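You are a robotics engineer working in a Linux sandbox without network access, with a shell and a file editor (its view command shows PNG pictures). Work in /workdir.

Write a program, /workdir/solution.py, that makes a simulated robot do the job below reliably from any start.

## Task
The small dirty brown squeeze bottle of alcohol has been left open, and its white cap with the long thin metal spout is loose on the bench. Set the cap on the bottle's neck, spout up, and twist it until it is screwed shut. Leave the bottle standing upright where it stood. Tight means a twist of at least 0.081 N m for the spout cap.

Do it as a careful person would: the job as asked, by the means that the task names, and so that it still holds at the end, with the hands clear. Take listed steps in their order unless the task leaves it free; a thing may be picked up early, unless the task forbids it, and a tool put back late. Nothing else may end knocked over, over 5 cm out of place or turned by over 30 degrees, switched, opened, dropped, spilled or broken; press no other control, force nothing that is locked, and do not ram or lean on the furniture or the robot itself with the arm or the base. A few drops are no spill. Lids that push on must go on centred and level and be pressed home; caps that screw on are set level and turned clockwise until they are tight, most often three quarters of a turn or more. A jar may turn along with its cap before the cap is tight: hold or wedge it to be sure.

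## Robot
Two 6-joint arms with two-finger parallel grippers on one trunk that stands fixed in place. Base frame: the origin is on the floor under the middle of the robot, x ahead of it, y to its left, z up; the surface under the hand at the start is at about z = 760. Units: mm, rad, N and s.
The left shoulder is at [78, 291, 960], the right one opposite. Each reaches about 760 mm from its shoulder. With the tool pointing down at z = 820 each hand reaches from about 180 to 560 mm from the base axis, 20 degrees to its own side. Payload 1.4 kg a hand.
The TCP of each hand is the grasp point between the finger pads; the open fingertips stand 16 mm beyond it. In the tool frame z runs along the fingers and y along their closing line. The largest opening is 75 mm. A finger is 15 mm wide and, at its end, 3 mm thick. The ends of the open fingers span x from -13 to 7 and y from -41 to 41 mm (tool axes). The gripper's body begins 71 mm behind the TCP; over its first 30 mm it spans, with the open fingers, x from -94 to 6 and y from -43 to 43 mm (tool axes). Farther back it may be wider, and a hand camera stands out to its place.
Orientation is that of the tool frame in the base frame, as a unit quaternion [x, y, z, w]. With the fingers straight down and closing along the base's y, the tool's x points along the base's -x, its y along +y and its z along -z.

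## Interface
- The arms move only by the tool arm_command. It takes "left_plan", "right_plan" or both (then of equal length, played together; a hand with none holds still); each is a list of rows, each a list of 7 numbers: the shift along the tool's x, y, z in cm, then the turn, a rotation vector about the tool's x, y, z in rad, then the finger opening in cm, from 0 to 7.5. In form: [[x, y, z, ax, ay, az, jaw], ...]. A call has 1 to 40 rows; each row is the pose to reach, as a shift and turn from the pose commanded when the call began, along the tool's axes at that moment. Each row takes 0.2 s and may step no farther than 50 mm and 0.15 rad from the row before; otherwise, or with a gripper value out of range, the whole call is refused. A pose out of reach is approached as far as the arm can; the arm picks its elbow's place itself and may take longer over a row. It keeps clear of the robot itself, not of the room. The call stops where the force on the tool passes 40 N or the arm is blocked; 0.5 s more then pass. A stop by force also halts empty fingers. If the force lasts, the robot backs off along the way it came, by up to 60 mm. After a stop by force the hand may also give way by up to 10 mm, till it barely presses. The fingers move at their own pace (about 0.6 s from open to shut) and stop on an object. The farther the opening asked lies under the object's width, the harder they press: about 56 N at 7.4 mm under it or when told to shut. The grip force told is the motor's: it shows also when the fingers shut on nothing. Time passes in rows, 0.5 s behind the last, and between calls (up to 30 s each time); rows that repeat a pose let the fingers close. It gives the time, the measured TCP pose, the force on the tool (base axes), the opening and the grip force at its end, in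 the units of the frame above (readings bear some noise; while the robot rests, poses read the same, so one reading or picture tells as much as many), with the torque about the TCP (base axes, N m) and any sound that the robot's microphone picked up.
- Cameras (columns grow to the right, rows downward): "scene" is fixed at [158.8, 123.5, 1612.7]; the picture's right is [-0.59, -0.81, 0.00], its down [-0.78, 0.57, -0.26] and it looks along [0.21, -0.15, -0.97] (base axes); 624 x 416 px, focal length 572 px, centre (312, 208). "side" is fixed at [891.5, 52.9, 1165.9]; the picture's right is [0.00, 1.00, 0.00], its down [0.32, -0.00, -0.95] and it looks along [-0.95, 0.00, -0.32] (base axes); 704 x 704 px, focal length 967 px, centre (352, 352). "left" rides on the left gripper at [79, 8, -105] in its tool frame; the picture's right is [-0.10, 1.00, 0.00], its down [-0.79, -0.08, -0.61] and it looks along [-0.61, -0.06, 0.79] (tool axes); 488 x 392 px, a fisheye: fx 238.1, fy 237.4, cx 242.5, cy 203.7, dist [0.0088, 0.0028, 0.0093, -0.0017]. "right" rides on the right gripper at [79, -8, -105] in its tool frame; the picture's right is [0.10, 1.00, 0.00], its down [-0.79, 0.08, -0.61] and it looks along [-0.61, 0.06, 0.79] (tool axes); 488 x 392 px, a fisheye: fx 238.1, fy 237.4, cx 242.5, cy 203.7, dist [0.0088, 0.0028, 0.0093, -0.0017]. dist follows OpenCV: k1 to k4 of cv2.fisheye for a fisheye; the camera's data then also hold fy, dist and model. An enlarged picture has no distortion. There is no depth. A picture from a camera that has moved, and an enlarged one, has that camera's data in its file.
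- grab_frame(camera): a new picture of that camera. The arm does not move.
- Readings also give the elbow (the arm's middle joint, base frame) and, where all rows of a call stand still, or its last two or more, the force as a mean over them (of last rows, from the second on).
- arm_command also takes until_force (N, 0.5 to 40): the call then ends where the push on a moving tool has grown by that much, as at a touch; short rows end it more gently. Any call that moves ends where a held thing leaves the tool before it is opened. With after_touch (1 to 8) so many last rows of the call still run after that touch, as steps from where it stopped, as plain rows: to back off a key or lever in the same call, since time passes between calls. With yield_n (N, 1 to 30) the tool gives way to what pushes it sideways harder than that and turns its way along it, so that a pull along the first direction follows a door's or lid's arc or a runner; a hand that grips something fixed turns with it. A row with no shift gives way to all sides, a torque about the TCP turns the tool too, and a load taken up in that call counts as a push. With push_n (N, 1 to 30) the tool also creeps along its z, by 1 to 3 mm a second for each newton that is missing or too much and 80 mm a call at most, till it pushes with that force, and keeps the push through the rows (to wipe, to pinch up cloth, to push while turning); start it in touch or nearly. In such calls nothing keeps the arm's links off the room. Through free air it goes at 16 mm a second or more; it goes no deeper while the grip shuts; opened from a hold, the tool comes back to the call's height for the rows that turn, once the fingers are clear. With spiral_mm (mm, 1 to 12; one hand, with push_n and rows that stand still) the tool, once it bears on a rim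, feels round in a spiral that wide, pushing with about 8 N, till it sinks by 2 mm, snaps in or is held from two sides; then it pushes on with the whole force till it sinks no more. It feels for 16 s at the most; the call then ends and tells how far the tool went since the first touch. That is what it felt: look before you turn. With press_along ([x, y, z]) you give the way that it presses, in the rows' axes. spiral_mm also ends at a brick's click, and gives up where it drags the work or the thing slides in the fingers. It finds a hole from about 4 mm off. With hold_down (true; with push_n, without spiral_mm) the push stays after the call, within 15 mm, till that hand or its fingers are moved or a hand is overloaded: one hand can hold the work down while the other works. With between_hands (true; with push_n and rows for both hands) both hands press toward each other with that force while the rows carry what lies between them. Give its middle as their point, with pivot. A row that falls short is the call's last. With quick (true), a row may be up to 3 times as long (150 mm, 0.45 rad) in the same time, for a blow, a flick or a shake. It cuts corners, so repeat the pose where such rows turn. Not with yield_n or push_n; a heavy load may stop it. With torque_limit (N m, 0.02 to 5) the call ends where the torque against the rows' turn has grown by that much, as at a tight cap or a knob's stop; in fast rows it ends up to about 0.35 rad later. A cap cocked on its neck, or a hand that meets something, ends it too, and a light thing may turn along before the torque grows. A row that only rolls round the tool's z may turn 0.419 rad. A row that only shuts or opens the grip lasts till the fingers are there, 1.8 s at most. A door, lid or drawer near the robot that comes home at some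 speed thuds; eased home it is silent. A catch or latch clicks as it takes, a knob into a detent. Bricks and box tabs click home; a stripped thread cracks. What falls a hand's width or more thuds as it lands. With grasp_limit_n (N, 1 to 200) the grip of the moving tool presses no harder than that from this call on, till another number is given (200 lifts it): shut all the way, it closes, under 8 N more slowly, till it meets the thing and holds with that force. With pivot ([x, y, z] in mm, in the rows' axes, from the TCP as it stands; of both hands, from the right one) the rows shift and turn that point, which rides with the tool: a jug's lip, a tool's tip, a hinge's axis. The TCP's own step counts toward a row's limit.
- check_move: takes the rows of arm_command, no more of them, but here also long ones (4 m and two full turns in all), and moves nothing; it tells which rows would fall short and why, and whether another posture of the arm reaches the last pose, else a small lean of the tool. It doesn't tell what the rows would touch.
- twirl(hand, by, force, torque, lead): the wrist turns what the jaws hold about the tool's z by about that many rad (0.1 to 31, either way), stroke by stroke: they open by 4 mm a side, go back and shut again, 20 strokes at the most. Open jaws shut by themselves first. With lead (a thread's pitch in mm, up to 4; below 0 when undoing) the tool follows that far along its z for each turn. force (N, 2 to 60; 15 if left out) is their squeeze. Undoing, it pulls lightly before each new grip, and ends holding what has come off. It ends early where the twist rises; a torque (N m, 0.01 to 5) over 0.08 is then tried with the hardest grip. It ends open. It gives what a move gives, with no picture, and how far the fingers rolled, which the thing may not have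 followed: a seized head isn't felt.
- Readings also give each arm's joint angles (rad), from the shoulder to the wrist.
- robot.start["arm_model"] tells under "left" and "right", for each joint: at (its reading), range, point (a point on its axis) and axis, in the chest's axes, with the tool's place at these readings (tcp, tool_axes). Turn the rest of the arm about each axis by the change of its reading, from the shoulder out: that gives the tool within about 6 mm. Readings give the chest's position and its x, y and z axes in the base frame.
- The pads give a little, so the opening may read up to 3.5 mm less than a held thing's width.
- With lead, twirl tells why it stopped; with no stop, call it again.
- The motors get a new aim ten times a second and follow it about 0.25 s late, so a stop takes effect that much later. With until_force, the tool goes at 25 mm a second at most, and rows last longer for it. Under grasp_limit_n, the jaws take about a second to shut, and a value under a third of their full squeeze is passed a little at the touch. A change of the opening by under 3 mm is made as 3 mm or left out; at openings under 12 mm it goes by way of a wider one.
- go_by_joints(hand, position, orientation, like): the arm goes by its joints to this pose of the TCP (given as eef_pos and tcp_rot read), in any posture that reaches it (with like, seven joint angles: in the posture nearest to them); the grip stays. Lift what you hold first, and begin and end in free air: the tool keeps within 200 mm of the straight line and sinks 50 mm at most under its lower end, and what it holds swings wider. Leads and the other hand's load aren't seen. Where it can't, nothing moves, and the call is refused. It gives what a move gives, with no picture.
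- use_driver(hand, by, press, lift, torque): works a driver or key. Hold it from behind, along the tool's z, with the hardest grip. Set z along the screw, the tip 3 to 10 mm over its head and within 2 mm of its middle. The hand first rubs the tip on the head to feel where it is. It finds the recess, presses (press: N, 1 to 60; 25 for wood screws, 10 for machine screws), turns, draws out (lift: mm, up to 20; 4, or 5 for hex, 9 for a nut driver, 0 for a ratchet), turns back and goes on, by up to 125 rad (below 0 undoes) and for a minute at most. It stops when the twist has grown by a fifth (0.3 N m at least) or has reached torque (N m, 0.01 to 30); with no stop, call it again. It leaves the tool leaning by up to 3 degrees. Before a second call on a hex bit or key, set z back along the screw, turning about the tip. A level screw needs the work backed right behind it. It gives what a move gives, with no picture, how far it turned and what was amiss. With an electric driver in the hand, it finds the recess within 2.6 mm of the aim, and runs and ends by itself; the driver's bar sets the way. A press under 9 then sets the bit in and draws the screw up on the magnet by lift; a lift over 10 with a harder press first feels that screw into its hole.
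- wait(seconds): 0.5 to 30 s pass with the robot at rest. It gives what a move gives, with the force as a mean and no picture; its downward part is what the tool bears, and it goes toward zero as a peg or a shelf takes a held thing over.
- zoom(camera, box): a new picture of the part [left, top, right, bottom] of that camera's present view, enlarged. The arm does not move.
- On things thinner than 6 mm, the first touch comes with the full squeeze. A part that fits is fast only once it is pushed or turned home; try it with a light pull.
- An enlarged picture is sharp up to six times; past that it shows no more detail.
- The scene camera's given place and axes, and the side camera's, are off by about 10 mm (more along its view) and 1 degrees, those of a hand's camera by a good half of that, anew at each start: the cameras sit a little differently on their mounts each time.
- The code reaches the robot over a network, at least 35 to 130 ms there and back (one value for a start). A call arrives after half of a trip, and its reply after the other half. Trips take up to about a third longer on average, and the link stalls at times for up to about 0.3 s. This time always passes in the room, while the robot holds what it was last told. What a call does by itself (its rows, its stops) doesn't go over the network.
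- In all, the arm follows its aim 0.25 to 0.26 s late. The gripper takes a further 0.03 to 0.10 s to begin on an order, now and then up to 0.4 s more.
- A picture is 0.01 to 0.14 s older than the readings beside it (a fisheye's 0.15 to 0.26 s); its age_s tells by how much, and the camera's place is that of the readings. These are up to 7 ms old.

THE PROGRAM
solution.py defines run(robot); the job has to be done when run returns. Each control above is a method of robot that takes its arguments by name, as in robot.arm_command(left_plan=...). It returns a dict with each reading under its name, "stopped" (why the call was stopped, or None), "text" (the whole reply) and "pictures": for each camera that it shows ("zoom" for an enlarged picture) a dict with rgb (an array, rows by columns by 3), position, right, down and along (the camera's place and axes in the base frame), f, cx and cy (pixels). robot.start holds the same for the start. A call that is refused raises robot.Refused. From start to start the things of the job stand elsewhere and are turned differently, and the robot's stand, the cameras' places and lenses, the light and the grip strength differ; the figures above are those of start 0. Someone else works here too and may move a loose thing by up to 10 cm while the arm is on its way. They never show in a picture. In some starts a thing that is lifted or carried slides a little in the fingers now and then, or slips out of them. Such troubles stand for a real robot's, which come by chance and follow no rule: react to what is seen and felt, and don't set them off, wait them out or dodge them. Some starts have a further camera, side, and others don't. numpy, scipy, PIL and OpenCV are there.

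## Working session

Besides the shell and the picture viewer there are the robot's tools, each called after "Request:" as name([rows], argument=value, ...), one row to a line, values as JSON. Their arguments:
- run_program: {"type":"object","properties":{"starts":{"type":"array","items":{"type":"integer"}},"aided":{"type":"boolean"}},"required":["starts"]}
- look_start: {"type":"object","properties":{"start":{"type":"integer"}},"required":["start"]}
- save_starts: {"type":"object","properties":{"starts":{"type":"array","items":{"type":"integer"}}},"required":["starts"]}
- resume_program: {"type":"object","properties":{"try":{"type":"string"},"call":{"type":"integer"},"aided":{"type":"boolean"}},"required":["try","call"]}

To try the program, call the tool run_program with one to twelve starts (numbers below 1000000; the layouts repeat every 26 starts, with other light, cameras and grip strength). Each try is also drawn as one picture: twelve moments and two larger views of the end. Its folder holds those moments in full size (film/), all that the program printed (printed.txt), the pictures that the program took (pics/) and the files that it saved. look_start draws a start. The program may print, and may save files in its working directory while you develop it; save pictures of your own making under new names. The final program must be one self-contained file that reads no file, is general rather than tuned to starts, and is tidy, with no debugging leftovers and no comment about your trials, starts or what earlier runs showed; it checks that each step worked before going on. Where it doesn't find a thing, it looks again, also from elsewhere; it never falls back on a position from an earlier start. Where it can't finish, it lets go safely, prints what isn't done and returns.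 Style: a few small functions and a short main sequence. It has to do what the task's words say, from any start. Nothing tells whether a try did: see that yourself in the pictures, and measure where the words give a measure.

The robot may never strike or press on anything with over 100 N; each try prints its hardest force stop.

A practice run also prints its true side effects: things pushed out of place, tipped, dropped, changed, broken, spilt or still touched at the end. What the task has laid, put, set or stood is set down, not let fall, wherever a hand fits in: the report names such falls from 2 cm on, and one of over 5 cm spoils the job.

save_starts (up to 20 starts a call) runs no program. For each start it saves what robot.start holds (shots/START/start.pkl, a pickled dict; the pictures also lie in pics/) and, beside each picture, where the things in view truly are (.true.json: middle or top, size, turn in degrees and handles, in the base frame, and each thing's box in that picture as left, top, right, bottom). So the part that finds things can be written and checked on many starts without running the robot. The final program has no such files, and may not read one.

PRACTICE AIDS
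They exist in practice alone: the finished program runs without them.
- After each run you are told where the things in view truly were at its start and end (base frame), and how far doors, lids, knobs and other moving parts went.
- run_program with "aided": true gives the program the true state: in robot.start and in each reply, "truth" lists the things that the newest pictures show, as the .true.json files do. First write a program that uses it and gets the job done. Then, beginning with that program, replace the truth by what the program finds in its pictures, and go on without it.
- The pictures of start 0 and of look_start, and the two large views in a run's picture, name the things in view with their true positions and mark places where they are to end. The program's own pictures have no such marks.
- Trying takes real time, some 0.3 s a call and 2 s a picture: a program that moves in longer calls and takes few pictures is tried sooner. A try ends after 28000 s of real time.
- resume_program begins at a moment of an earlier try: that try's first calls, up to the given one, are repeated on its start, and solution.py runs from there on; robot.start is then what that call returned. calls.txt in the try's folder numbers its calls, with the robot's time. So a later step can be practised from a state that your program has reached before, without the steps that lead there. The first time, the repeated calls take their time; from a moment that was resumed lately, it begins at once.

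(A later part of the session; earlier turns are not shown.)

Request:
run_program(starts=[2128,2129,31415,118877,206543,333221,421987,510246,628319,707107,866025,987001])

```text
start 2128: the program ran to its end; ended at 322 s after 241 calls; force stops 0; side effects: none; picture: runs/070_start2128/film.png
truly, at the start (base frame, mm): alcohol squeeze bottle middle [423.0, -181.0, 802.0], turned -88.0 degrees; bottle side middle [424.0, -195.0, 797.0], slid to -0.0 (shut 0.0, open 5.0); spout cap middle [360.0, 10.0, 782.0], turned 90.0 degrees; star screwdriver middle [547.0, 74.0, 822.0], turned 90.0 degrees; flat screwdriver middle [547.0, 98.0, 822.0], turned 90.0 degrees; three-wing screwdriver middle [547.0, 122.0, 822.0], turned 90.0 degrees; screwdriver rack middle [545.0, 85.0, 794.0], turned 90.0 degrees; bit case lid middle [581.0, -315.0, 780.0], turned to -0.0 degrees (shut 0.0, open 110.0); bit case middle [580.0, -315.0, 769.0], turned 90.0 degrees; customer phone middle [585.0, -195.0, 764.0], turned 92.0 degrees; solder reel middle [560.0, -420.0, 774.0], turned 110.0 degrees; customer phone middle [582.0, -108.0, 764.0], turned 88.0 degrees; replacement battery middle [585.0, -20.0, 762.0], turned 93.0 degrees; bottle cap middle [610.0, 215.0, 872.0], turned 30.0 degrees; jar lid middle [675.0, -290.0, 832.0], turned 100.0 degrees; alcohol refill bottle middle [610.0, 215.0, 817.0], turned 30.0 degrees
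truly, at the end (base frame, mm): alcohol squeeze bottle middle [424.0, -181.0, 802.0], turned -85.0 degrees; spout cap middle [424.0, -181.0, 867.0], turned 166.0 degrees; bottle side middle [425.0, -195.0, 797.0], slid to -0.0 (shut 0.0, open 5.0); soldering iron middle [555.0, 383.0, 798.0], turned 90.0 degrees; iron rest middle [555.0, 410.0, 781.0], turned 90.0 degrees; solder reel middle [560.0, -420.0, 774.0], turned 110.0 degrees; three-wing screwdriver middle [547.0, 122.0, 822.0], turned 90.0 degrees; bottle cap middle [610.0, 215.0, 872.0], turned 30.0 degrees; bit case lid middle [581.0, -315.0, 780.0], turned to -0.0 degrees (shut 0.0, open 110.0); bottle cap middle [640.0, 295.0, 892.0], turned 30.0 degrees; bit case middle [580.0, -315.0, 769.0], turned 90.0 degrees; flat screwdriver middle [547.0, 98.0, 822.0], turned 90.0 degrees; alcohol refill bottle middle [610.0, 215.0, 817.0], turned 30.0 degrees; distilled water bottle middle [640.0, 295.0, 827.0], turned 30.0 degrees; star screwdriver middle [547.0, 74.0, 822.0], turned 90.0 degrees; screwdriver rack middle [545.0, 85.0, 794.0], turned 90.0 degrees
truly, parts that move: bottle side slides from 0 (shut) to 5 (open) mm: -0 at the start, -0 to -0 on the way, -0 at the end; bit case lid turns from 0 (shut) to 110 (open) degrees: -0 at the start, -0 to -0 on the way, -0 at the end
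Done: the cap is screwed tight and the bottle stands where it stood.

start 2129: the program ran to its end; ended at 333 s after 237 calls; force stops 0; side effects: none; picture: runs/070_start2129/film.png
truly, at the start (base frame, mm): alcohol squeeze bottle middle [448.0, -132.0, 802.0], turned -44.0 degrees; spout cap middle [410.0, 10.0, 782.0], turned 90.0 degrees; star screwdriver middle [597.0, 74.0, 822.0], turned 90.0 degrees; flat screwdriver middle [597.0, 98.0, 822.0], turned 90.0 degrees; three-wing screwdriver middle [597.0, 122.0, 822.0], turned 90.0 degrees; screwdriver rack middle [595.0, 85.0, 794.0], turned 90.0 degrees; bit case lid middle [631.0, -315.0, 780.0], turned to -0.0 degrees (shut 0.0, open 110.0); bit case middle [630.0, -315.0, 769.0], turned 90.0 degrees; customer phone middle [635.0, -195.0, 764.0], turned 92.0 degrees; solder reel middle [610.0, -420.0, 774.0], turned 110.0 degrees; customer phone middle [632.0, -108.0, 764.0], turned 88.0 degrees; bottle cap middle [660.0, 215.0, 872.0], turned 30.0 degrees
truly, at the end (base frame, mm): alcohol squeeze bottle middle [448.0, -127.0, 802.0], turned -24.0 degrees; spout cap middle [448.0, -127.0, 867.0], turned -177.0 degrees; bottle side middle [461.0, -133.0, 797.0], slid to -0.0 (shut 0.0, open 5.0); soldering iron middle [605.0, 383.0, 798.0], turned 90.0 degrees; solder reel middle [610.0, -420.0, 774.0], turned 110.0 degrees; bit case lid middle [631.0, -315.0, 780.0], turned to -0.0 degrees (shut 0.0, open 110.0); three-wing screwdriver middle [597.0, 122.0, 822.0], turned 90.0 degrees; bottle cap middle [660.0, 215.0, 872.0], turned 30.0 degrees; bit case middle [630.0, -315.0, 769.0], turned 90.0 degrees; bottle cap middle [690.0, 295.0, 892.0], turned 30.0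 degrees; flat screwdriver middle [597.0, 98.0, 822.0], turned 90.0 degrees; alcohol refill bottle middle [660.0, 215.0, 817.0], turned 30.0 degrees; distilled water bottle middle [690.0, 295.0, 827.0], turned 30.0 degrees; star screwdriver middle [597.0, 74.0, 822.0], turned 90.0 degrees; customer phone middle [635.0, -195.0, 764.0], turned 92.0 degrees; screwdriver rack middle [595.0, 85.0, 794.0], turned 90.0 degrees
truly, parts that move: bit case lid turns from 0 (shut) to 110 (open) degrees: -0 at the start, -0 to -0 on the way, -0 at the end; bottle side slides from 0 (shut) to 5 (open) mm: -0 at the start, -0 to 1.1 on the way, -0 at the end
Done: the cap is screwed tight and the bottle stands where it stood.

start 31415: the program ran to its end; ended at 343 s after 246 calls; force stops 0; side effects: none; picture: runs/070_start31415/film.png
truly, at the start (base frame, mm): alcohol squeeze bottle middle [510.0, -193.0, 802.0], turned 71.0 degrees; spout cap middle [410.0, -40.0, 782.0], turned 90.0 degrees; bottle side middle [515.0, -179.0, 797.0], slid to -0.0 (shut 0.0, open 5.0); flat screwdriver middle [597.0, 48.0, 822.0], turned 90.0 degrees; star screwdriver middle [597.0, 24.0, 822.0], turned 90.0 degrees; three-wing screwdriver middle [597.0, 72.0, 822.0], turned 90.0 degrees; screwdriver rack middle [595.0, 35.0, 794.0], turned 90.0 degrees; customer phone middle [635.0, -245.0, 764.0], turned 92.0 degrees; customer phone middle [632.0, -158.0, 764.0], turned 88.0 degrees; bit case lid middle [631.0, -365.0, 780.0], turned to -0.0 degrees (shut 0.0, open 110.0); bit case middle [630.0, -365.0, 769.0], turned 90.0 degrees; bottle cap middle [660.0, 165.0, 872.0], turned 30.0 degrees; replacement battery middle [635.0, -70.0, 762.0], turned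 93.0 degrees; solder reel middle [610.0, -470.0, 774.0], turned 110.0 degrees; alcohol refill bottle middle [660.0, 165.0, 817.0], turned 30.0 degrees
truly, at the end (base frame, mm): alcohol squeeze bottle middle [511.0, -187.0, 802.0], turned 69.0 degrees; spout cap middle [511.0, -187.0, 867.0], turned 156.0 degrees; bottle side middle [517.0, -174.0, 797.0], slid to -0.0 (shut 0.0, open 5.0); soldering iron middle [605.0, 333.0, 798.0], turned 90.0 degrees; iron rest middle [605.0, 360.0, 781.0], turned 90.0 degrees; bit case lid middle [631.0, -365.0, 780.0], turned to -0.0 degrees (shut 0.0, open 110.0); bit case middle [630.0, -365.0, 769.0], turned 90.0 degrees; customer phone middle [635.0, -245.0, 764.0], turned 92.0 degrees; solder reel middle [610.0, -470.0, 774.0], turned 110.0 degrees; soldering iron cord middle [604.0, 542.0, 764.0]; customer phone middle [632.0, -158.0, 764.0], turned 88.0 degrees
truly, parts that move: bottle side slides from 0 (shut) to 5 (open) mm: -0 at the start, -0 to -0 on the way, -0 at the end; bit case lid turns from 0 (shut) to 110 (open) degrees: -0 at the start, -0 to -0 on the way, -0 at the end
Done: the cap is screwed tight and the bottle stands where it stood.

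start 118877: the program ran to its end; ended at 321 s after 242 calls; force stops 0; side effects: none; picture: runs/070_start118877/film.png
truly, at the start (base frame, mm): alcohol squeeze bottle middle [399.0, -44.0, 802.0], turned -83.0 degrees; bottle side middle [401.0, -58.0, 797.0], slid to -0.0 (shut 0.0, open 5.0); spout cap middle [360.0, 60.0, 782.0], turned 90.0 degrees; flat screwdriver middle [547.0, 148.0, 822.0], turned 90.0 degrees; three-wing screwdriver middle [547.0, 172.0, 822.0], turned 90.0 degrees; star screwdriver middle [547.0, 124.0, 822.0], turned 90.0 degrees; screwdriver rack middle [545.0, 135.0, 794.0], turned 90.0 degrees; bottle cap middle [610.0, 265.0, 872.0], turned 30.0 degrees; customer phone middle [585.0, -145.0, 764.0], turned 92.0 degrees; customer phone middle [582.0, -58.0, 764.0], turned 88.0 degrees; bit case lid middle [582.0, -265.0, 780.0], turned to -0.0 degrees (shut 0.0, open 110.0); bit case middle [580.0, -265.0, 769.0], turned 90.0 degrees; alcohol refill bottle middle [610.0, 265.0, 817.0], turned 30.0 degrees; replacement battery middle [585.0, 30.0, 762.0], turned 93.0 degrees; bottle cap middle [640.0, 345.0, 892.0], turned 30.0 degrees; solder reel middle [560.0, -370.0, 774.0], turned 110.0 degrees
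truly, at the end (base frame, mm): alcohol squeeze bottle middle [394.0, -44.0, 802.0], turned -83.0 degrees; spout cap middle [394.0, -44.0, 867.0], turned 179.0 degrees; bottle side middle [395.0, -58.0, 797.0], slid to -0.0 (shut 0.0, open 5.0); solder reel middle [560.0, -370.0, 774.0], turned 110.0 degrees; three-wing screwdriver middle [547.0, 172.0, 822.0], turned 90.0 degrees; soldering iron middle [555.0, 433.0, 798.0], turned 90.0 degrees; bottle cap middle [610.0, 265.0, 872.0], turned 30.0 degrees; flat screwdriver middle [547.0, 148.0, 822.0], turned 90.0 degrees; bit case lid middle [582.0, -265.0, 780.0], turned to -0.0 degrees (shut 0.0, open 110.0); iron rest middle [555.0, 460.0, 781.0], turned 90.0 degrees; bit case middle [580.0, -265.0, 769.0], turned 90.0 degrees; star screwdriver middle [547.0, 124.0, 822.0], turned 90.0 degrees; bottle cap middle [640.0, 345.0, 892.0], turned 30.0 degrees; alcohol refill bottle middle [610.0, 265.0, 817.0], turned 30.0 degrees; screwdriver rack middle [545.0, 135.0, 794.0], turned 90.0 degrees; distilled water bottle middle [640.0, 345.0, 827.0], turned 30.0 degrees
truly, parts that move: bottle side slides from 0 (shut) to 5 (open) mm: -0 at the start, -0 to -0 on the way, -0 at the end; bit case lid turns from 0 (shut) to 110 (open) degrees: -0 at the start, -0 to -0 on the way, -0 at the end
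Done: the cap is screwed tight and the bottle stands where it stood.

start 206543: the program ran to its end; ended at 352 s after 248 calls; force stops 0; side effects: none; picture: runs/070_start206543/film.png
truly, at the start (base frame, mm): alcohol squeeze bottle middle [389.0, -109.0, 802.0], turned 168.0 degrees; bottle side middle [375.0, -106.0, 797.0], slid to -0.0 (shut 0.0, open 5.0); spout cap middle [360.0, -40.0, 782.0], turned 90.0 degrees; three-wing screwdriver middle [547.0, 72.0, 822.0], turned 90.0 degrees; flat screwdriver middle [547.0, 48.0, 822.0], turned 90.0 degrees; star screwdriver middle [547.0, 24.0, 822.0], turned 90.0 degrees; customer phone middle [585.0, -245.0, 764.0], turned 92.0 degrees; customer phone middle [582.0, -158.0, 764.0], turned 88.0 degrees; screwdriver rack middle [545.0, 35.0, 794.0], turned 90.0 degrees; bit case lid middle [581.0, -365.0, 780.0], turned to -0.0 degrees (shut 0.0, open 110.0); bit case middle [580.0, -365.0, 769.0], turned 90.0 degrees; bottle cap middle [610.0, 165.0, 872.0], turned 30.0 degrees; replacement battery middle [585.0, -70.0, 762.0], turned 93.0 degrees; jar lid middle [675.0, -340.0, 832.0], turned 100.0 degrees; alcohol refill bottle middle [610.0, 165.0, 817.0], turned 30.0 degrees; solder reel middle [560.0, -470.0, 774.0], turned 110.0 degrees
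truly, at the end (base frame, mm): alcohol squeeze bottle middle [394.0, -109.0, 802.0], turned 168.0 degrees; spout cap middle [394.0, -109.0, 867.0], turned 171.0 degrees; bottle side middle [380.0, -106.0, 797.0], slid to -0.0 (shut 0.0, open 5.0); soldering iron middle [555.0, 333.0, 798.0], turned 90.0 degrees; iron rest middle [555.0, 360.0, 781.0], turned 90.0 degrees; bit case lid middle [581.0, -365.0, 780.0], turned to -0.0 degrees (shut 0.0, open 110.0); bit case middle [580.0, -365.0, 769.0], turned 90.0 degrees; solder reel middle [560.0, -470.0, 774.0], turned 110.0 degrees; customer phone middle [585.0, -245.0, 764.0], turned 92.0 degrees; bottle cap middle [640.0, 245.0, 892.0], turned 30.0 degrees; bottle cap middle [610.0, 165.0, 872.0], turned 30.0 degrees; three-wing screwdriver middle [547.0, 72.0, 822.0], turned 90.0 degrees; distilled water bottle middle [640.0, 245.0, 827.0], turned 30.0 degrees; alcohol refill bottle middle [610.0, 165.0, 817.0], turned 30.0 degrees; customer phone middle [582.0, -158.0, 764.0], turned 88.0 degrees; soldering dial middle [647.0, 451.0, 844.0], turned to 0.0 degrees (shut 0.0, open 180.0)
truly, parts that move: bottle side slides from 0 (shut) to 5 (open) mm: -0 at the start, -0 to 2.2 on the way, -0 at the end; bit case lid turns from 0 (shut) to 110 (open) degrees: -0 at the start, -0 to -0 on the way, -0 at the end; soldering dial turns from 0 (shut) to 180 (open) degrees: 0 at the start, 0 to 0 on the way, 0 at the end
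Done: the cap is screwed tight and the bottle stands where it stood.

start 333221: the program ran to its end; ended at 314 s after 241 calls; force stops 0; side effects: none; picture: runs/070_start333221/film.png
truly, at the start (base frame, mm): alcohol squeeze bottle middle [399.0, -44.0, 802.0], turned -83.0 degrees; bottle side middle [401.0, -58.0, 797.0], slid to -0.0 (shut 0.0, open 5.0); spout cap middle [360.0, 60.0, 782.0], turned 90.0 degrees; star screwdriver middle [547.0, 124.0, 822.0], turned 90.0 degrees; flat screwdriver middle [547.0, 148.0, 822.0], turned 90.0 degrees; three-wing screwdriver middle [547.0, 172.0, 822.0], turned 90.0 degrees; screwdriver rack middle [545.0, 135.0, 794.0], turned 90.0 degrees; bottle cap middle [610.0, 265.0, 872.0], turned 30.0 degrees; customer phone middle [585.0, -145.0, 764.0], turned 92.0 degrees; bit case lid middle [582.0, -265.0, 780.0], turned to -0.0 degrees (shut 0.0, open 110.0); customer phone middle [582.0, -58.0, 764.0], turned 88.0 degrees; replacement battery middle [585.0, 30.0, 762.0], turned 93.0 degrees; bit case middle [580.0, -265.0, 769.0], turned 90.0 degrees; alcohol refill bottle middle [610.0, 265.0, 817.0], turned 30.0 degrees; solder reel middle [560.0, -370.0, 774.0], turned 110.0 degrees; parts tray middle [640.0, 155.0, 767.0], turned 90.0 degrees
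truly, at the end (base frame, mm): alcohol squeeze bottle middle [396.0, -43.0, 802.0], turned -86.0 degrees; spout cap middle [396.0, -43.0, 867.0], turned 175.0 degrees; bottle side middle [397.0, -57.0, 797.0], slid to -0.0 (shut 0.0, open 5.0); solder reel middle [560.0, -370.0, 774.0], turned 110.0 degrees; soldering iron middle [555.0, 433.0, 798.0], turned 90.0 degrees; three-wing screwdriver middle [547.0, 172.0, 822.0], turned 90.0 degrees; bit case lid middle [582.0, -265.0, 780.0], turned to -0.0 degrees (shut 0.0, open 110.0); bit case middle [580.0, -265.0, 769.0], turned 90.0 degrees; bottle cap middle [610.0, 265.0, 872.0], turned 30.0 degrees; iron rest middle [555.0, 460.0, 781.0], turned 90.0 degrees; flat screwdriver middle [547.0, 148.0, 822.0], turned 90.0 degrees; bottle cap middle [640.0, 345.0, 892.0], turned 30.0 degrees; star screwdriver middle [547.0, 124.0, 822.0], turned 90.0 degrees; alcohol refill bottle middle [610.0, 265.0, 817.0], turned 30.0 degrees; screwdriver rack middle [545.0, 135.0, 794.0], turned 90.0 degrees; distilled water bottle middle [640.0, 345.0, 827.0], turned 30.0 degrees
truly, parts that move: bottle side slides from 0 (shut) to 5 (open) mm: -0 at the start, -0 to -0 on the way, -0 at the end; bit case lid turns from 0 (shut) to 110 (open) degrees: -0 at the start, -0 to -0 on the way, -0 at the end
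Done: the cap is screwed tight and the bottle stands where it stood.

start 421987: the program ran to its end; ended at 342 s after 261 calls; force stops 0; side effects: none; picture: runs/070_start421987/film.png
truly, at the start (base frame, mm): alcohol squeeze bottle middle [510.0, -193.0, 802.0], turned 71.0 degrees; spout cap middle [410.0, -40.0, 782.0], turned 90.0 degrees; bottle side middle [515.0, -179.0, 797.0], slid to -0.0 (shut 0.0, open 5.0); star screwdriver middle [597.0, 24.0, 822.0], turned 90.0 degrees; flat screwdriver middle [597.0, 48.0, 822.0], turned 90.0 degrees; three-wing screwdriver middle [597.0, 72.0, 822.0], turned 90.0 degrees; screwdriver rack middle [595.0, 35.0, 794.0], turned 90.0 degrees; customer phone middle [635.0, -245.0, 764.0], turned 92.0 degrees; bit case lid middle [631.0, -365.0, 780.0], turned to -0.0 degrees (shut 0.0, open 110.0); customer phone middle [632.0, -158.0, 764.0], turned 88.0 degrees; bit case middle [630.0, -365.0, 769.0], turned 90.0 degrees; bottle cap middle [660.0, 165.0, 872.0], turned 30.0 degrees; solder reel middle [610.0, -470.0, 774.0], turned 110.0 degrees; replacement battery middle [635.0, -70.0, 762.0], turned 93.0 degrees
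truly, at the end (base frame, mm): alcohol squeeze bottle middle [516.0, -191.0, 802.0], turned 69.0 degrees; spout cap middle [516.0, -191.0, 867.0], turned 156.0 degrees; bottle side middle [521.0, -177.0, 797.0], slid to -0.0 (shut 0.0, open 5.0); soldering iron middle [605.0, 333.0, 798.0], turned 90.0 degrees; iron rest middle [605.0, 360.0, 781.0], turned 90.0 degrees; bit case lid middle [631.0, -365.0, 780.0], turned to -0.0 degrees (shut 0.0, open 110.0); solder reel middle [610.0, -470.0, 774.0], turned 110.0 degrees; bit case middle [630.0, -365.0, 769.0], turned 90.0 degrees; customer phone middle [635.0, -245.0, 764.0], turned 92.0 degrees
truly, parts that move: bottle side slides from 0 (shut) to 5 (open) mm: -0 at the start, -0 to -0 on the way, -0 at the end; bit case lid turns from 0 (shut) to 110 (open) degrees: -0 at the start, -0 to -0 on the way, -0 at the end
Done: the cap is screwed tight and the bottle stands where it stood.

start 510246: the program ran to its end; ended at 339 s after 256 calls; force stops 0; side effects: none; picture: runs/070_start510246/film.png
truly, at the start (base frame, mm): alcohol squeeze bottle middle [423.0, -181.0, 802.0], turned -88.0 degrees; spout cap middle [360.0, 10.0, 782.0], turned 90.0 degrees; bottle side middle [424.0, -195.0, 797.0], slid to -0.0 (shut 0.0, open 5.0); star screwdriver middle [547.0, 74.0, 822.0], turned 90.0 degrees; flat screwdriver middle [547.0, 98.0, 822.0], turned 90.0 degrees; three-wing screwdriver middle [547.0, 122.0, 822.0], turned 90.0 degrees; screwdriver rack middle [545.0, 85.0, 794.0], turned 90.0 degrees; bit case lid middle [581.0, -315.0, 780.0], turned to -0.0 degrees (shut 0.0, open 110.0); bit case middle [580.0, -315.0, 769.0], turned 90.0 degrees; customer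 phone middle [585.0, -195.0, 764.0], turned 92.0 degrees; solder reel middle [560.0, -420.0, 774.0], turned 110.0 degrees; bottle cap middle [610.0, 215.0, 872.0], turned 30.0 degrees; replacement battery middle [585.0, -20.0, 762.0], turned 93.0 degrees; customer phone middle [582.0, -108.0, 764.0], turned 88.0 degrees; jar lid middle [675.0, -290.0, 832.0], turned 100.0 degrees; alcohol refill bottle middle [610.0, 215.0, 817.0], turned 30.0 degrees
truly, at the end (base frame, mm): alcohol squeeze bottle middle [423.0, -180.0, 802.0], turned -81.0 degrees; spout cap middle [423.0, -180.0, 867.0], turned 164.0 degrees; bottle side middle [425.0, -194.0, 797.0], slid to -0.0 (shut 0.0, open 5.0); soldering iron middle [555.0, 383.0, 798.0], turned 90.0 degrees; iron rest middle [555.0, 410.0, 781.0], turned 90.0 degrees; solder reel middle [560.0, -420.0, 774.0], turned 110.0 degrees; three-wing screwdriver middle [547.0, 122.0, 822.0], turned 90.0 degrees; bit case lid middle [581.0, -315.0, 780.0], turned to -0.0 degrees (shut 0.0, open 110.0); bottle cap middle [610.0, 215.0, 872.0], turned 30.0 degrees; bit case middle [580.0, -315.0, 769.0], turned 90.0 degrees; flat screwdriver middle [547.0, 98.0, 822.0], turned 90.0 degrees; bottle cap middle [640.0, 295.0, 892.0], turned 30.0 degrees; alcohol refill bottle middle [610.0, 215.0, 817.0], turned 30.0 degrees; star screwdriver middle [547.0, 74.0, 822.0], turned 90.0 degrees; distilled water bottle middle [640.0, 295.0, 827.0], turned 30.0 degrees; screwdriver rack middle [545.0, 85.0, 794.0], turned 90.0 degrees
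truly, parts that move: bottle side slides from 0 (shut) to 5 (open) mm: -0 at the start, -0 to -0 on the way, -0 at the end; bit case lid turns from 0 (shut) to 110 (open) degrees: -0 at the start, -0 to -0 on the way, -0 at the end
Done: the cap is screwed tight and the bottle stands where it stood.

start 628319: the program ran to its end; ended at 419 s after 319 calls; force stops 0; side effects: none; picture: runs/070_start628319/film.png
truly, at the start (base frame, mm): alcohol squeeze bottle middle [464.0, -64.0, 802.0], turned -161.0 degrees; bottle side middle [450.0, -69.0, 797.0], slid to -0.0 (shut 0.0, open 5.0); spout cap middle [410.0, -40.0, 782.0], turned 90.0 degrees; three-wing screwdriver middle [597.0, 72.0, 822.0], turned 90.0 degrees; flat screwdriver middle [597.0, 48.0, 822.0], turned 90.0 degrees; star screwdriver middle [597.0, 24.0, 822.0], turned 90.0 degrees; customer phone middle [632.0, -158.0, 764.0], turned 88.0 degrees; customer phone middle [635.0, -245.0, 764.0], turned 92.0 degrees; screwdriver rack middle [595.0, 35.0, 794.0], turned 90.0 degrees; bit case lid middle [631.0, -365.0, 780.0], turned to -0.0 degrees (shut 0.0, open 110.0); bit case middle [630.0, -365.0, 769.0], turned 90.0 degrees; replacement battery middle [635.0, -70.0, 762.0], turned 93.0 degrees; bottle cap middle [660.0, 165.0, 872.0], turned 30.0 degrees; alcohol refill bottle middle [660.0, 165.0, 817.0], turned 30.0 degrees; solder reel middle [610.0, -470.0, 774.0], turned 110.0 degrees; jar lid middle [725.0, -340.0, 832.0], turned 100.0 degrees
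truly, at the end (base frame, mm): alcohol squeeze bottle middle [465.0, -63.0, 802.0], turned 160.0 degrees; soldering iron middle [605.0, 333.0, 798.0], turned 90.0 degrees; spout cap middle [465.0, -63.0, 867.0], turned 137.0 degrees; iron rest middle [605.0, 360.0, 781.0], turned 90.0 degrees; bottle side middle [451.0, -58.0, 797.0], slid to -0.0 (shut 0.0, open 5.0); bit case lid middle [631.0, -365.0, 780.0], turned to -0.0 degrees (shut 0.0, open 110.0); solder reel middle [610.0, -470.0, 774.0], turned 110.0 degrees; three-wing screwdriver middle [597.0, 72.0, 822.0], turned 90.0 degrees; bit case middle [630.0, -365.0, 769.0], turned 90.0 degrees; bottle cap middle [660.0, 165.0, 872.0], turned 30.0 degrees; bottle cap middle [690.0, 245.0, 892.0], turned 30.0 degrees; flat screwdriver middle [597.0, 48.0, 822.0], turned 90.0 degrees; soldering iron cord middle [604.0, 542.0, 764.0]; alcohol refill bottle middle [660.0, 165.0, 817.0], turned 30.0 degrees; customer phone middle [635.0, -245.0, 764.0], turned 92.0 degrees; distilled water bottle middle [690.0, 245.0, 827.0], turned 30.0 degrees
truly, parts that move: bottle side slides from 0 (shut) to 5 (open) mm: -0 at the start, -0 to 2.3 on the way, -0 at the end; bit case lid turns from 0 (shut) to 110 (open) degrees: -0 at the start, -0 to -0 on the way, -0 at the end
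Done: the cap is screwed tight and the bottle stands where it stood.

start 707107: the program ran to its end; ended at 334 s after 251 calls; force stops 0; side effects: none; picture: runs/070_start707107/film.png
truly, at the start (base frame, mm): alcohol squeeze bottle middle [441.0, -57.0, 802.0], turned 178.0 degrees; bottle side middle [427.0, -56.0, 797.0], slid to -0.0 (shut 0.0, open 5.0); spout cap middle [410.0, 60.0, 782.0], turned 90.0 degrees; star screwdriver middle [597.0, 124.0, 822.0], turned 90.0 degrees; flat screwdriver middle [597.0, 148.0, 822.0], turned 90.0 degrees; three-wing screwdriver middle [597.0, 172.0, 822.0], turned 90.0 degrees; screwdriver rack middle [595.0, 135.0, 794.0], turned 90.0 degrees; customer phone middle [635.0, -145.0, 764.0], turned 92.0 degrees; customer phone middle [632.0, -58.0, 764.0], turned 88.0 degrees; bit case lid middle [632.0, -265.0, 780.0], turned to -0.0 degrees (shut 0.0, open 110.0); bit case middle [630.0, -265.0, 769.0], turned 90.0 degrees; replacement battery middle [635.0, 30.0, 762.0], turned 93.0 degrees; solder reel middle [610.0, -370.0, 774.0], turned 110.0 degrees
truly, at the end (base frame, mm): alcohol squeeze bottle middle [445.0, -60.0, 802.0], turned 172.0 degrees; spout cap middle [445.0, -60.0, 867.0], turned 152.0 degrees; bottle side middle [431.0, -58.0, 797.0], slid to -0.0 (shut 0.0, open 5.0); solder reel middle [610.0, -370.0, 774.0], turned 110.0 degrees; three-wing screwdriver middle [597.0, 172.0, 822.0], turned 90.0 degrees; flat screwdriver middle [597.0, 148.0, 822.0], turned 90.0 degrees; bit case lid middle [632.0, -265.0, 780.0], turned to -0.0 degrees (shut 0.0, open 110.0); bit case middle [630.0, -265.0, 769.0], turned 90.0 degrees; bottle cap middle [660.0, 265.0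, 872.0], turned 30.0 degrees; star screwdriver middle [597.0, 124.0, 822.0], turned 90.0 degrees; screwdriver rack middle [595.0, 135.0, 794.0], turned 90.0 degrees; alcohol refill bottle middle [660.0, 265.0, 817.0], turned 30.0 degrees; bottle cap middle [690.0, 345.0, 892.0], turned 30.0 degrees; distilled water bottle middle [690.0, 345.0, 827.0], turned 30.0 degrees; customer phone middle [635.0, -145.0, 764.0], turned 92.0 degrees
truly, parts that move: bottle side slides from 0 (shut) to 5 (open) mm: -0 at the start, -0 to 2.6 on the way, -0 at the end; bit case lid turns from 0 (shut) to 110 (open) degrees: -0 at the start, -0 to -0 on the way, -0 at the end
Done: the cap is screwed tight and the bottle stands where it stood.

start 866025: the program ran to its end; ended at 303 s after 241 calls; force stops 0; side effects: none; picture: runs/070_start866025/film.png
truly, at the start (base frame, mm): alcohol squeeze bottle middle [412.0, -9.0, 802.0], turned 125.0 degrees; spout cap middle [360.0, 10.0, 782.0], turned 90.0 degrees; bottle side middle [404.0, 3.0, 797.0], slid to -0.0 (shut 0.0, open 5.0); star screwdriver middle [547.0, 74.0, 822.0], turned 90.0 degrees; flat screwdriver middle [547.0, 98.0, 822.0], turned 90.0 degrees; three-wing screwdriver middle [547.0, 122.0, 822.0], turned 90.0 degrees; screwdriver rack middle [545.0, 85.0, 794.0], turned 90.0 degrees; bottle cap middle [610.0, 215.0, 872.0], turned 30.0 degrees; customer phone middle [582.0, -108.0, 764.0], turned 88.0 degrees; replacement battery middle [585.0, -20.0, 762.0], turned 93.0 degrees; customer phone middle [585.0, -195.0, 764.0], turned 92.0 degrees; alcohol refill bottle middle [610.0, 215.0, 817.0], turned 30.0 degrees; parts tray middle [640.0, 105.0, 767.0], turned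 90.0 degrees
truly, at the end (base frame, mm): alcohol squeeze bottle middle [412.0, -9.0, 802.0], turned 122.0 degrees; soldering iron middle [555.0, 383.0, 798.0], turned 90.0 degrees; iron rest middle [555.0, 410.0, 781.0], turned 90.0 degrees; solder reel middle [560.0, -420.0, 774.0], turned 110.0 degrees; three-wing screwdriver middle [547.0, 122.0, 822.0], turned 90.0 degrees; bottle cap middle [610.0, 215.0, 872.0], turned 30.0 degrees; bottle cap middle [640.0, 295.0, 892.0], turned 30.0 degrees; bit case lid middle [581.0, -315.0, 780.0], turned to -0.0 degrees (shut 0.0, open 110.0); flat screwdriver middle [547.0, 98.0, 822.0], turned 90.0 degrees; bit case middle [580.0, -315.0, 769.0], turned 90.0 degrees; spout cap middle [412.0, -9.0, 867.0], turned -173.0 degrees; alcohol refill bottle middle [610.0, 215.0, 817.0], turned 30.0 degrees; bottle side middle [404.0, 3.0, 797.0], slid to -0.0 (shut 0.0, open 5.0); distilled water bottle middle [640.0, 295.0, 827.0], turned 30.0 degrees; star screwdriver middle [547.0, 74.0, 822.0], turned 90.0 degrees; screwdriver rack middle [545.0, 85.0, 794.0], turned 90.0 degrees
truly, parts that move: bottle side slides from 0 (shut) to 5 (open) mm: -0 at the start, -0 to -0 on the way, -0 at the end; bit case lid turns from 0 (shut) to 110 (open) degrees: -0 at the start, -0 to -0 on the way, -0 at the end; soldering dial turns from 0 (shut) to 180 (open) degrees: 0 at the start, 0 to 0 on the way, 0 at the end
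Done: the cap is screwed tight and the bottle stands where it stood.

start 987001: the program ran to its end; ended at 398 s after 299 calls; force stops 0; side effects: none; picture: runs/070_start987001/film.png
truly, at the start (base frame, mm): alcohol squeeze bottle middle [464.0, -200.0, 802.0], turned 177.0 degrees; spout cap middle [360.0, -40.0, 782.0], turned 90.0 degrees; bottle side middle [450.0, -199.0, 797.0], slid to -0.0 (shut 0.0, open 5.0); star screwdriver middle [547.0, 24.0, 822.0], turned 90.0 degrees; flat screwdriver middle [547.0, 48.0, 822.0], turned 90.0 degrees; three-wing screwdriver middle [547.0, 72.0, 822.0], turned 90.0 degrees; screwdriver rack middle [545.0, 35.0, 794.0], turned 90.0 degrees; bit case lid middle [581.0, -365.0, 780.0], turned to -0.0 degrees (shut 0.0, open 110.0); customer phone middle [585.0, -245.0, 764.0], turned 92.0 degrees; bit case middle [580.0, -365.0, 769.0], turned 90.0 degrees; bottle cap middle [610.0, 165.0, 872.0], turned 30.0 degrees; customer phone middle [582.0, -158.0, 764.0], turned 88.0 degrees; replacement battery middle [585.0, -70.0, 762.0], turned 93.0 degrees; solder reel middle [560.0, -470.0, 774.0], turned 110.0 degrees; alcohol refill bottle middle [610.0, 165.0, 817.0], turned 30.0 degrees; parts tray middle [640.0, 55.0, 767.0], turned 90.0 degrees
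truly, at the end (base frame, mm): alcohol squeeze bottle middle [469.0, -205.0, 802.0], turned 150.0 degrees; spout cap middle [469.0, -205.0, 867.0], turned 131.0 degrees; bottle side middle [457.0, -198.0, 797.0], slid to -0.0 (shut 0.0, open 5.0); soldering iron middle [555.0, 333.0, 798.0], turned 90.0 degrees; iron rest middle [555.0, 360.0, 781.0], turned 90.0 degrees; bit case lid middle [581.0, -365.0, 780.0], turned to -0.0 degrees (shut 0.0, open 110.0); solder reel middle [560.0, -470.0, 774.0], turned 110.0 degrees; bit case middle [580.0, -365.0, 769.0], turned 90.0 degrees; customer phone middle [585.0, -245.0, 764.0], turned 92.0 degrees; bottle cap middle [640.0, 245.0, 892.0], turned 30.0 degrees; bottle cap middle [610.0, 165.0, 872.0], turned 30.0 degrees; three-wing screwdriver middle [547.0, 72.0, 822.0], turned 90.0 degrees; soldering iron cord middle [554.0, 542.0, 764.0]; customer phone middle [582.0, -158.0, 764.0], turned 88.0 degrees; distilled water bottle middle [640.0, 245.0, 827.0], turned 30.0 degrees; alcohol refill bottle middle [610.0, 165.0, 817.0], turned 30.0 degrees
truly, parts that move: bottle side slides from 0 (shut) to 5 (open) mm: -0 at the start, -0 to 2.1 on the way, -0 at the end; bit case lid turns from 0 (shut) to 110 (open) degrees: -0 at the start, -0 to -0 on the way, -0 at the end
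Done: the cap is screwed tight and the bottle stands where it stood.
```

View /workdir/runs/070_start987001/film.png

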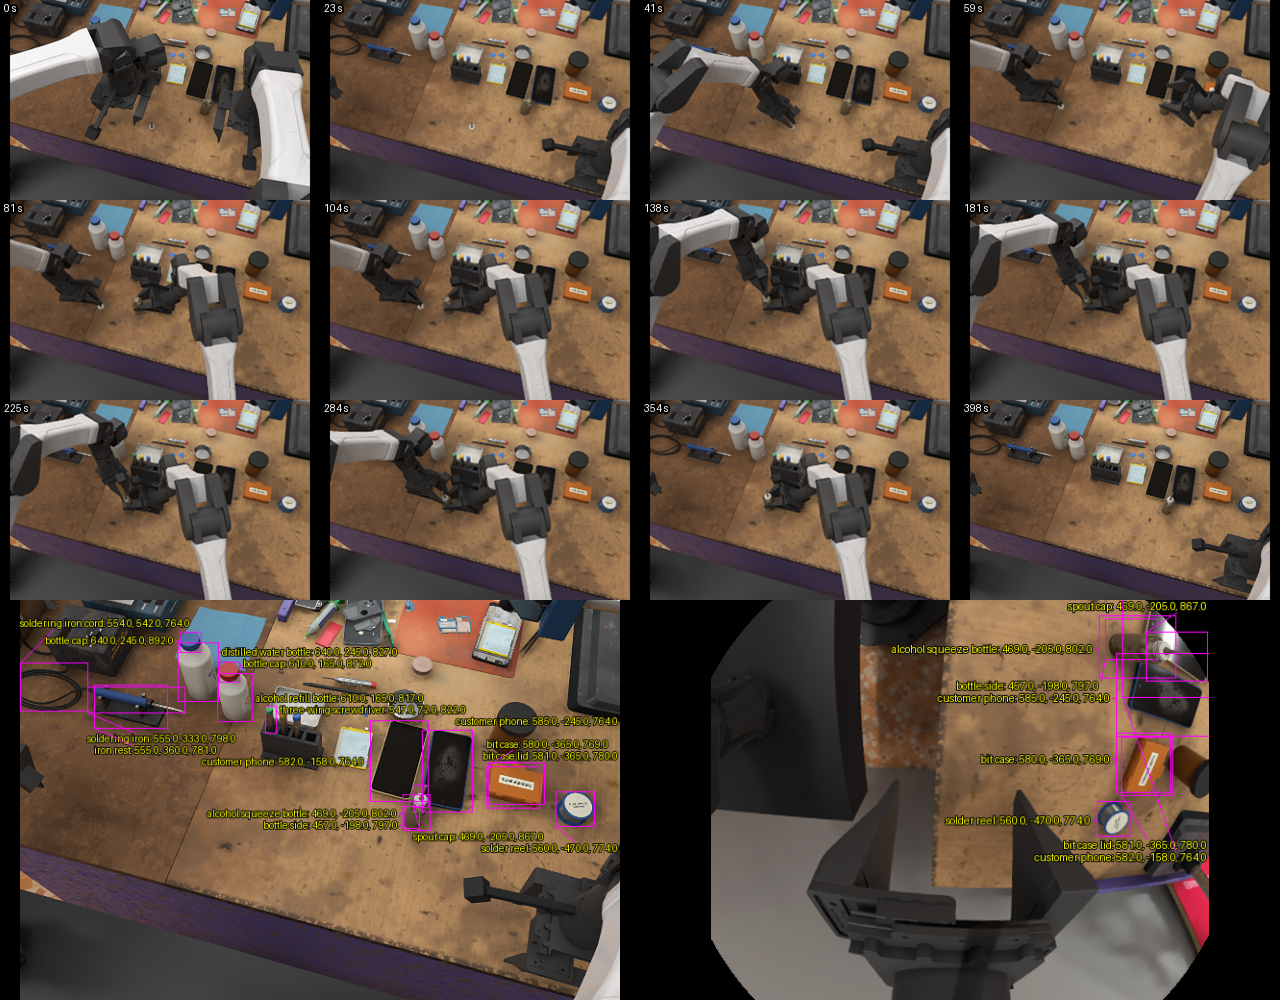

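```bash
cd /workdir && cmp solution.py dev/prog_v11.py && echo "final = v11" && (python3 -m pyflakes solution.py 2>/dev/null || true) && grep -nE "open\(['\"]|pickle|truth|import os|np\.load|imread" solution.py; cat runs/067_*/printed.txt runs/068_*/printed.txt runs/070_*/printed.txt | sort | uniq -c; cat slips2.py | head -30; python3 slips2.py 066 069 | tail
```

```text
final = v11
     36 Done: the cap is screwed tight and the bottle stands where it stood.
import pickle,sys,glob,numpy as np
from scipy.spatial.transform import Rotation as Rot
np.set_printoptions(precision=1,suppress=True,linewidth=200)
for d in sorted(sum([glob.glob(f'runs/{a}*') for a in sys.argv[1:]],[])):
    if not glob.glob(d+'/log.pkl'): continue
    st,log=pickle.load(open(d+'/log.pkl','rb')); R=dict(st); rows=[]
    for i,(n,t,k,r,_) in enumerate(log):
        R.update(r)
        if n!='arm_command' or 'right_plan' not in k: continue
        T={t['name']:t for t in r.get('truth',[])}
        b=T.get('alcohol squeeze bottle')
        if b is None: continue
        q=Rot.from_quat(R['right_tcp_rot']); f=q.apply([0,0,1]); f[2]=0; f/=np.linalg.norm(f)
        rel=np.array(b['centre'])-R['right_eef_pos']
        rows.append((i+1,R['clock'],k['right_plan'][-1][6],R['right_finger_gap'],R['right_grip_force'],rel@f,rel[2],b['foot_top_z'][0],b['tilt'],r['stopped'],'grasp_limit_n' in k,T.get('bottle side',{}).get('now')))
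    for j in range(1,len(rows)):
        a,b=rows[j-1],rows[j]
        if a[2]<=3.3 and b[2]<=3.3 and a[7]>762 and a[4]>3 and (b[4]<0.6*a[4] and not b[10] or b[6]-a[6]<-3.5 or b[9]):
            print(d[5:])
            for x in rows[j-1:j+3]: print('   %d t%.1f jaw%.1f gap%.1f F%.1f fwd%.1f up%.1f foot%.0f tilt%s %s shut=%s s%s'%x)
066_start555019
   228 t304.7 jaw3.2 gap33.4 F12.1 fwd-2.1 up-6.4 foot773 tilt1 None shut=False s1.4
   229 t306.5 jaw3.2 gap33.1 F12.1 fwd0.8 up-11.1 foot768 tilt3 None shut=False s1.4
   231 t308.6 jaw3.2 gap33.1 F11.6 fwd1.1 up-10.3 foot769 tilt3 None shut=False s1.4
   232 t309.3 jaw3.2 gap33.1 F11.9 fwd0.8 up-10.5 foot770 tilt4 None shut=False s1.4
066_start81
   65 t86.0 jaw2.8 gap32.4 F7.7 fwd9.5 up-10.9 foot776 tilt1 None shut=False s2.1
   66 t87.8 jaw2.8 gap32.8 F9.6 fwd12.1 up-31.9 foot760 tilt0 None shut=False s1.8
   67 t89.6 jaw2.8 gap32.8 F10.3 fwd13.6 up-31.8 foot760 tilt0 None shut=False s1.8
   69 t91.5 jaw2.8 gap32.8 F10.9 fwd13.7 up-32.0 foot760 tilt0 None shut=False s1.8
```

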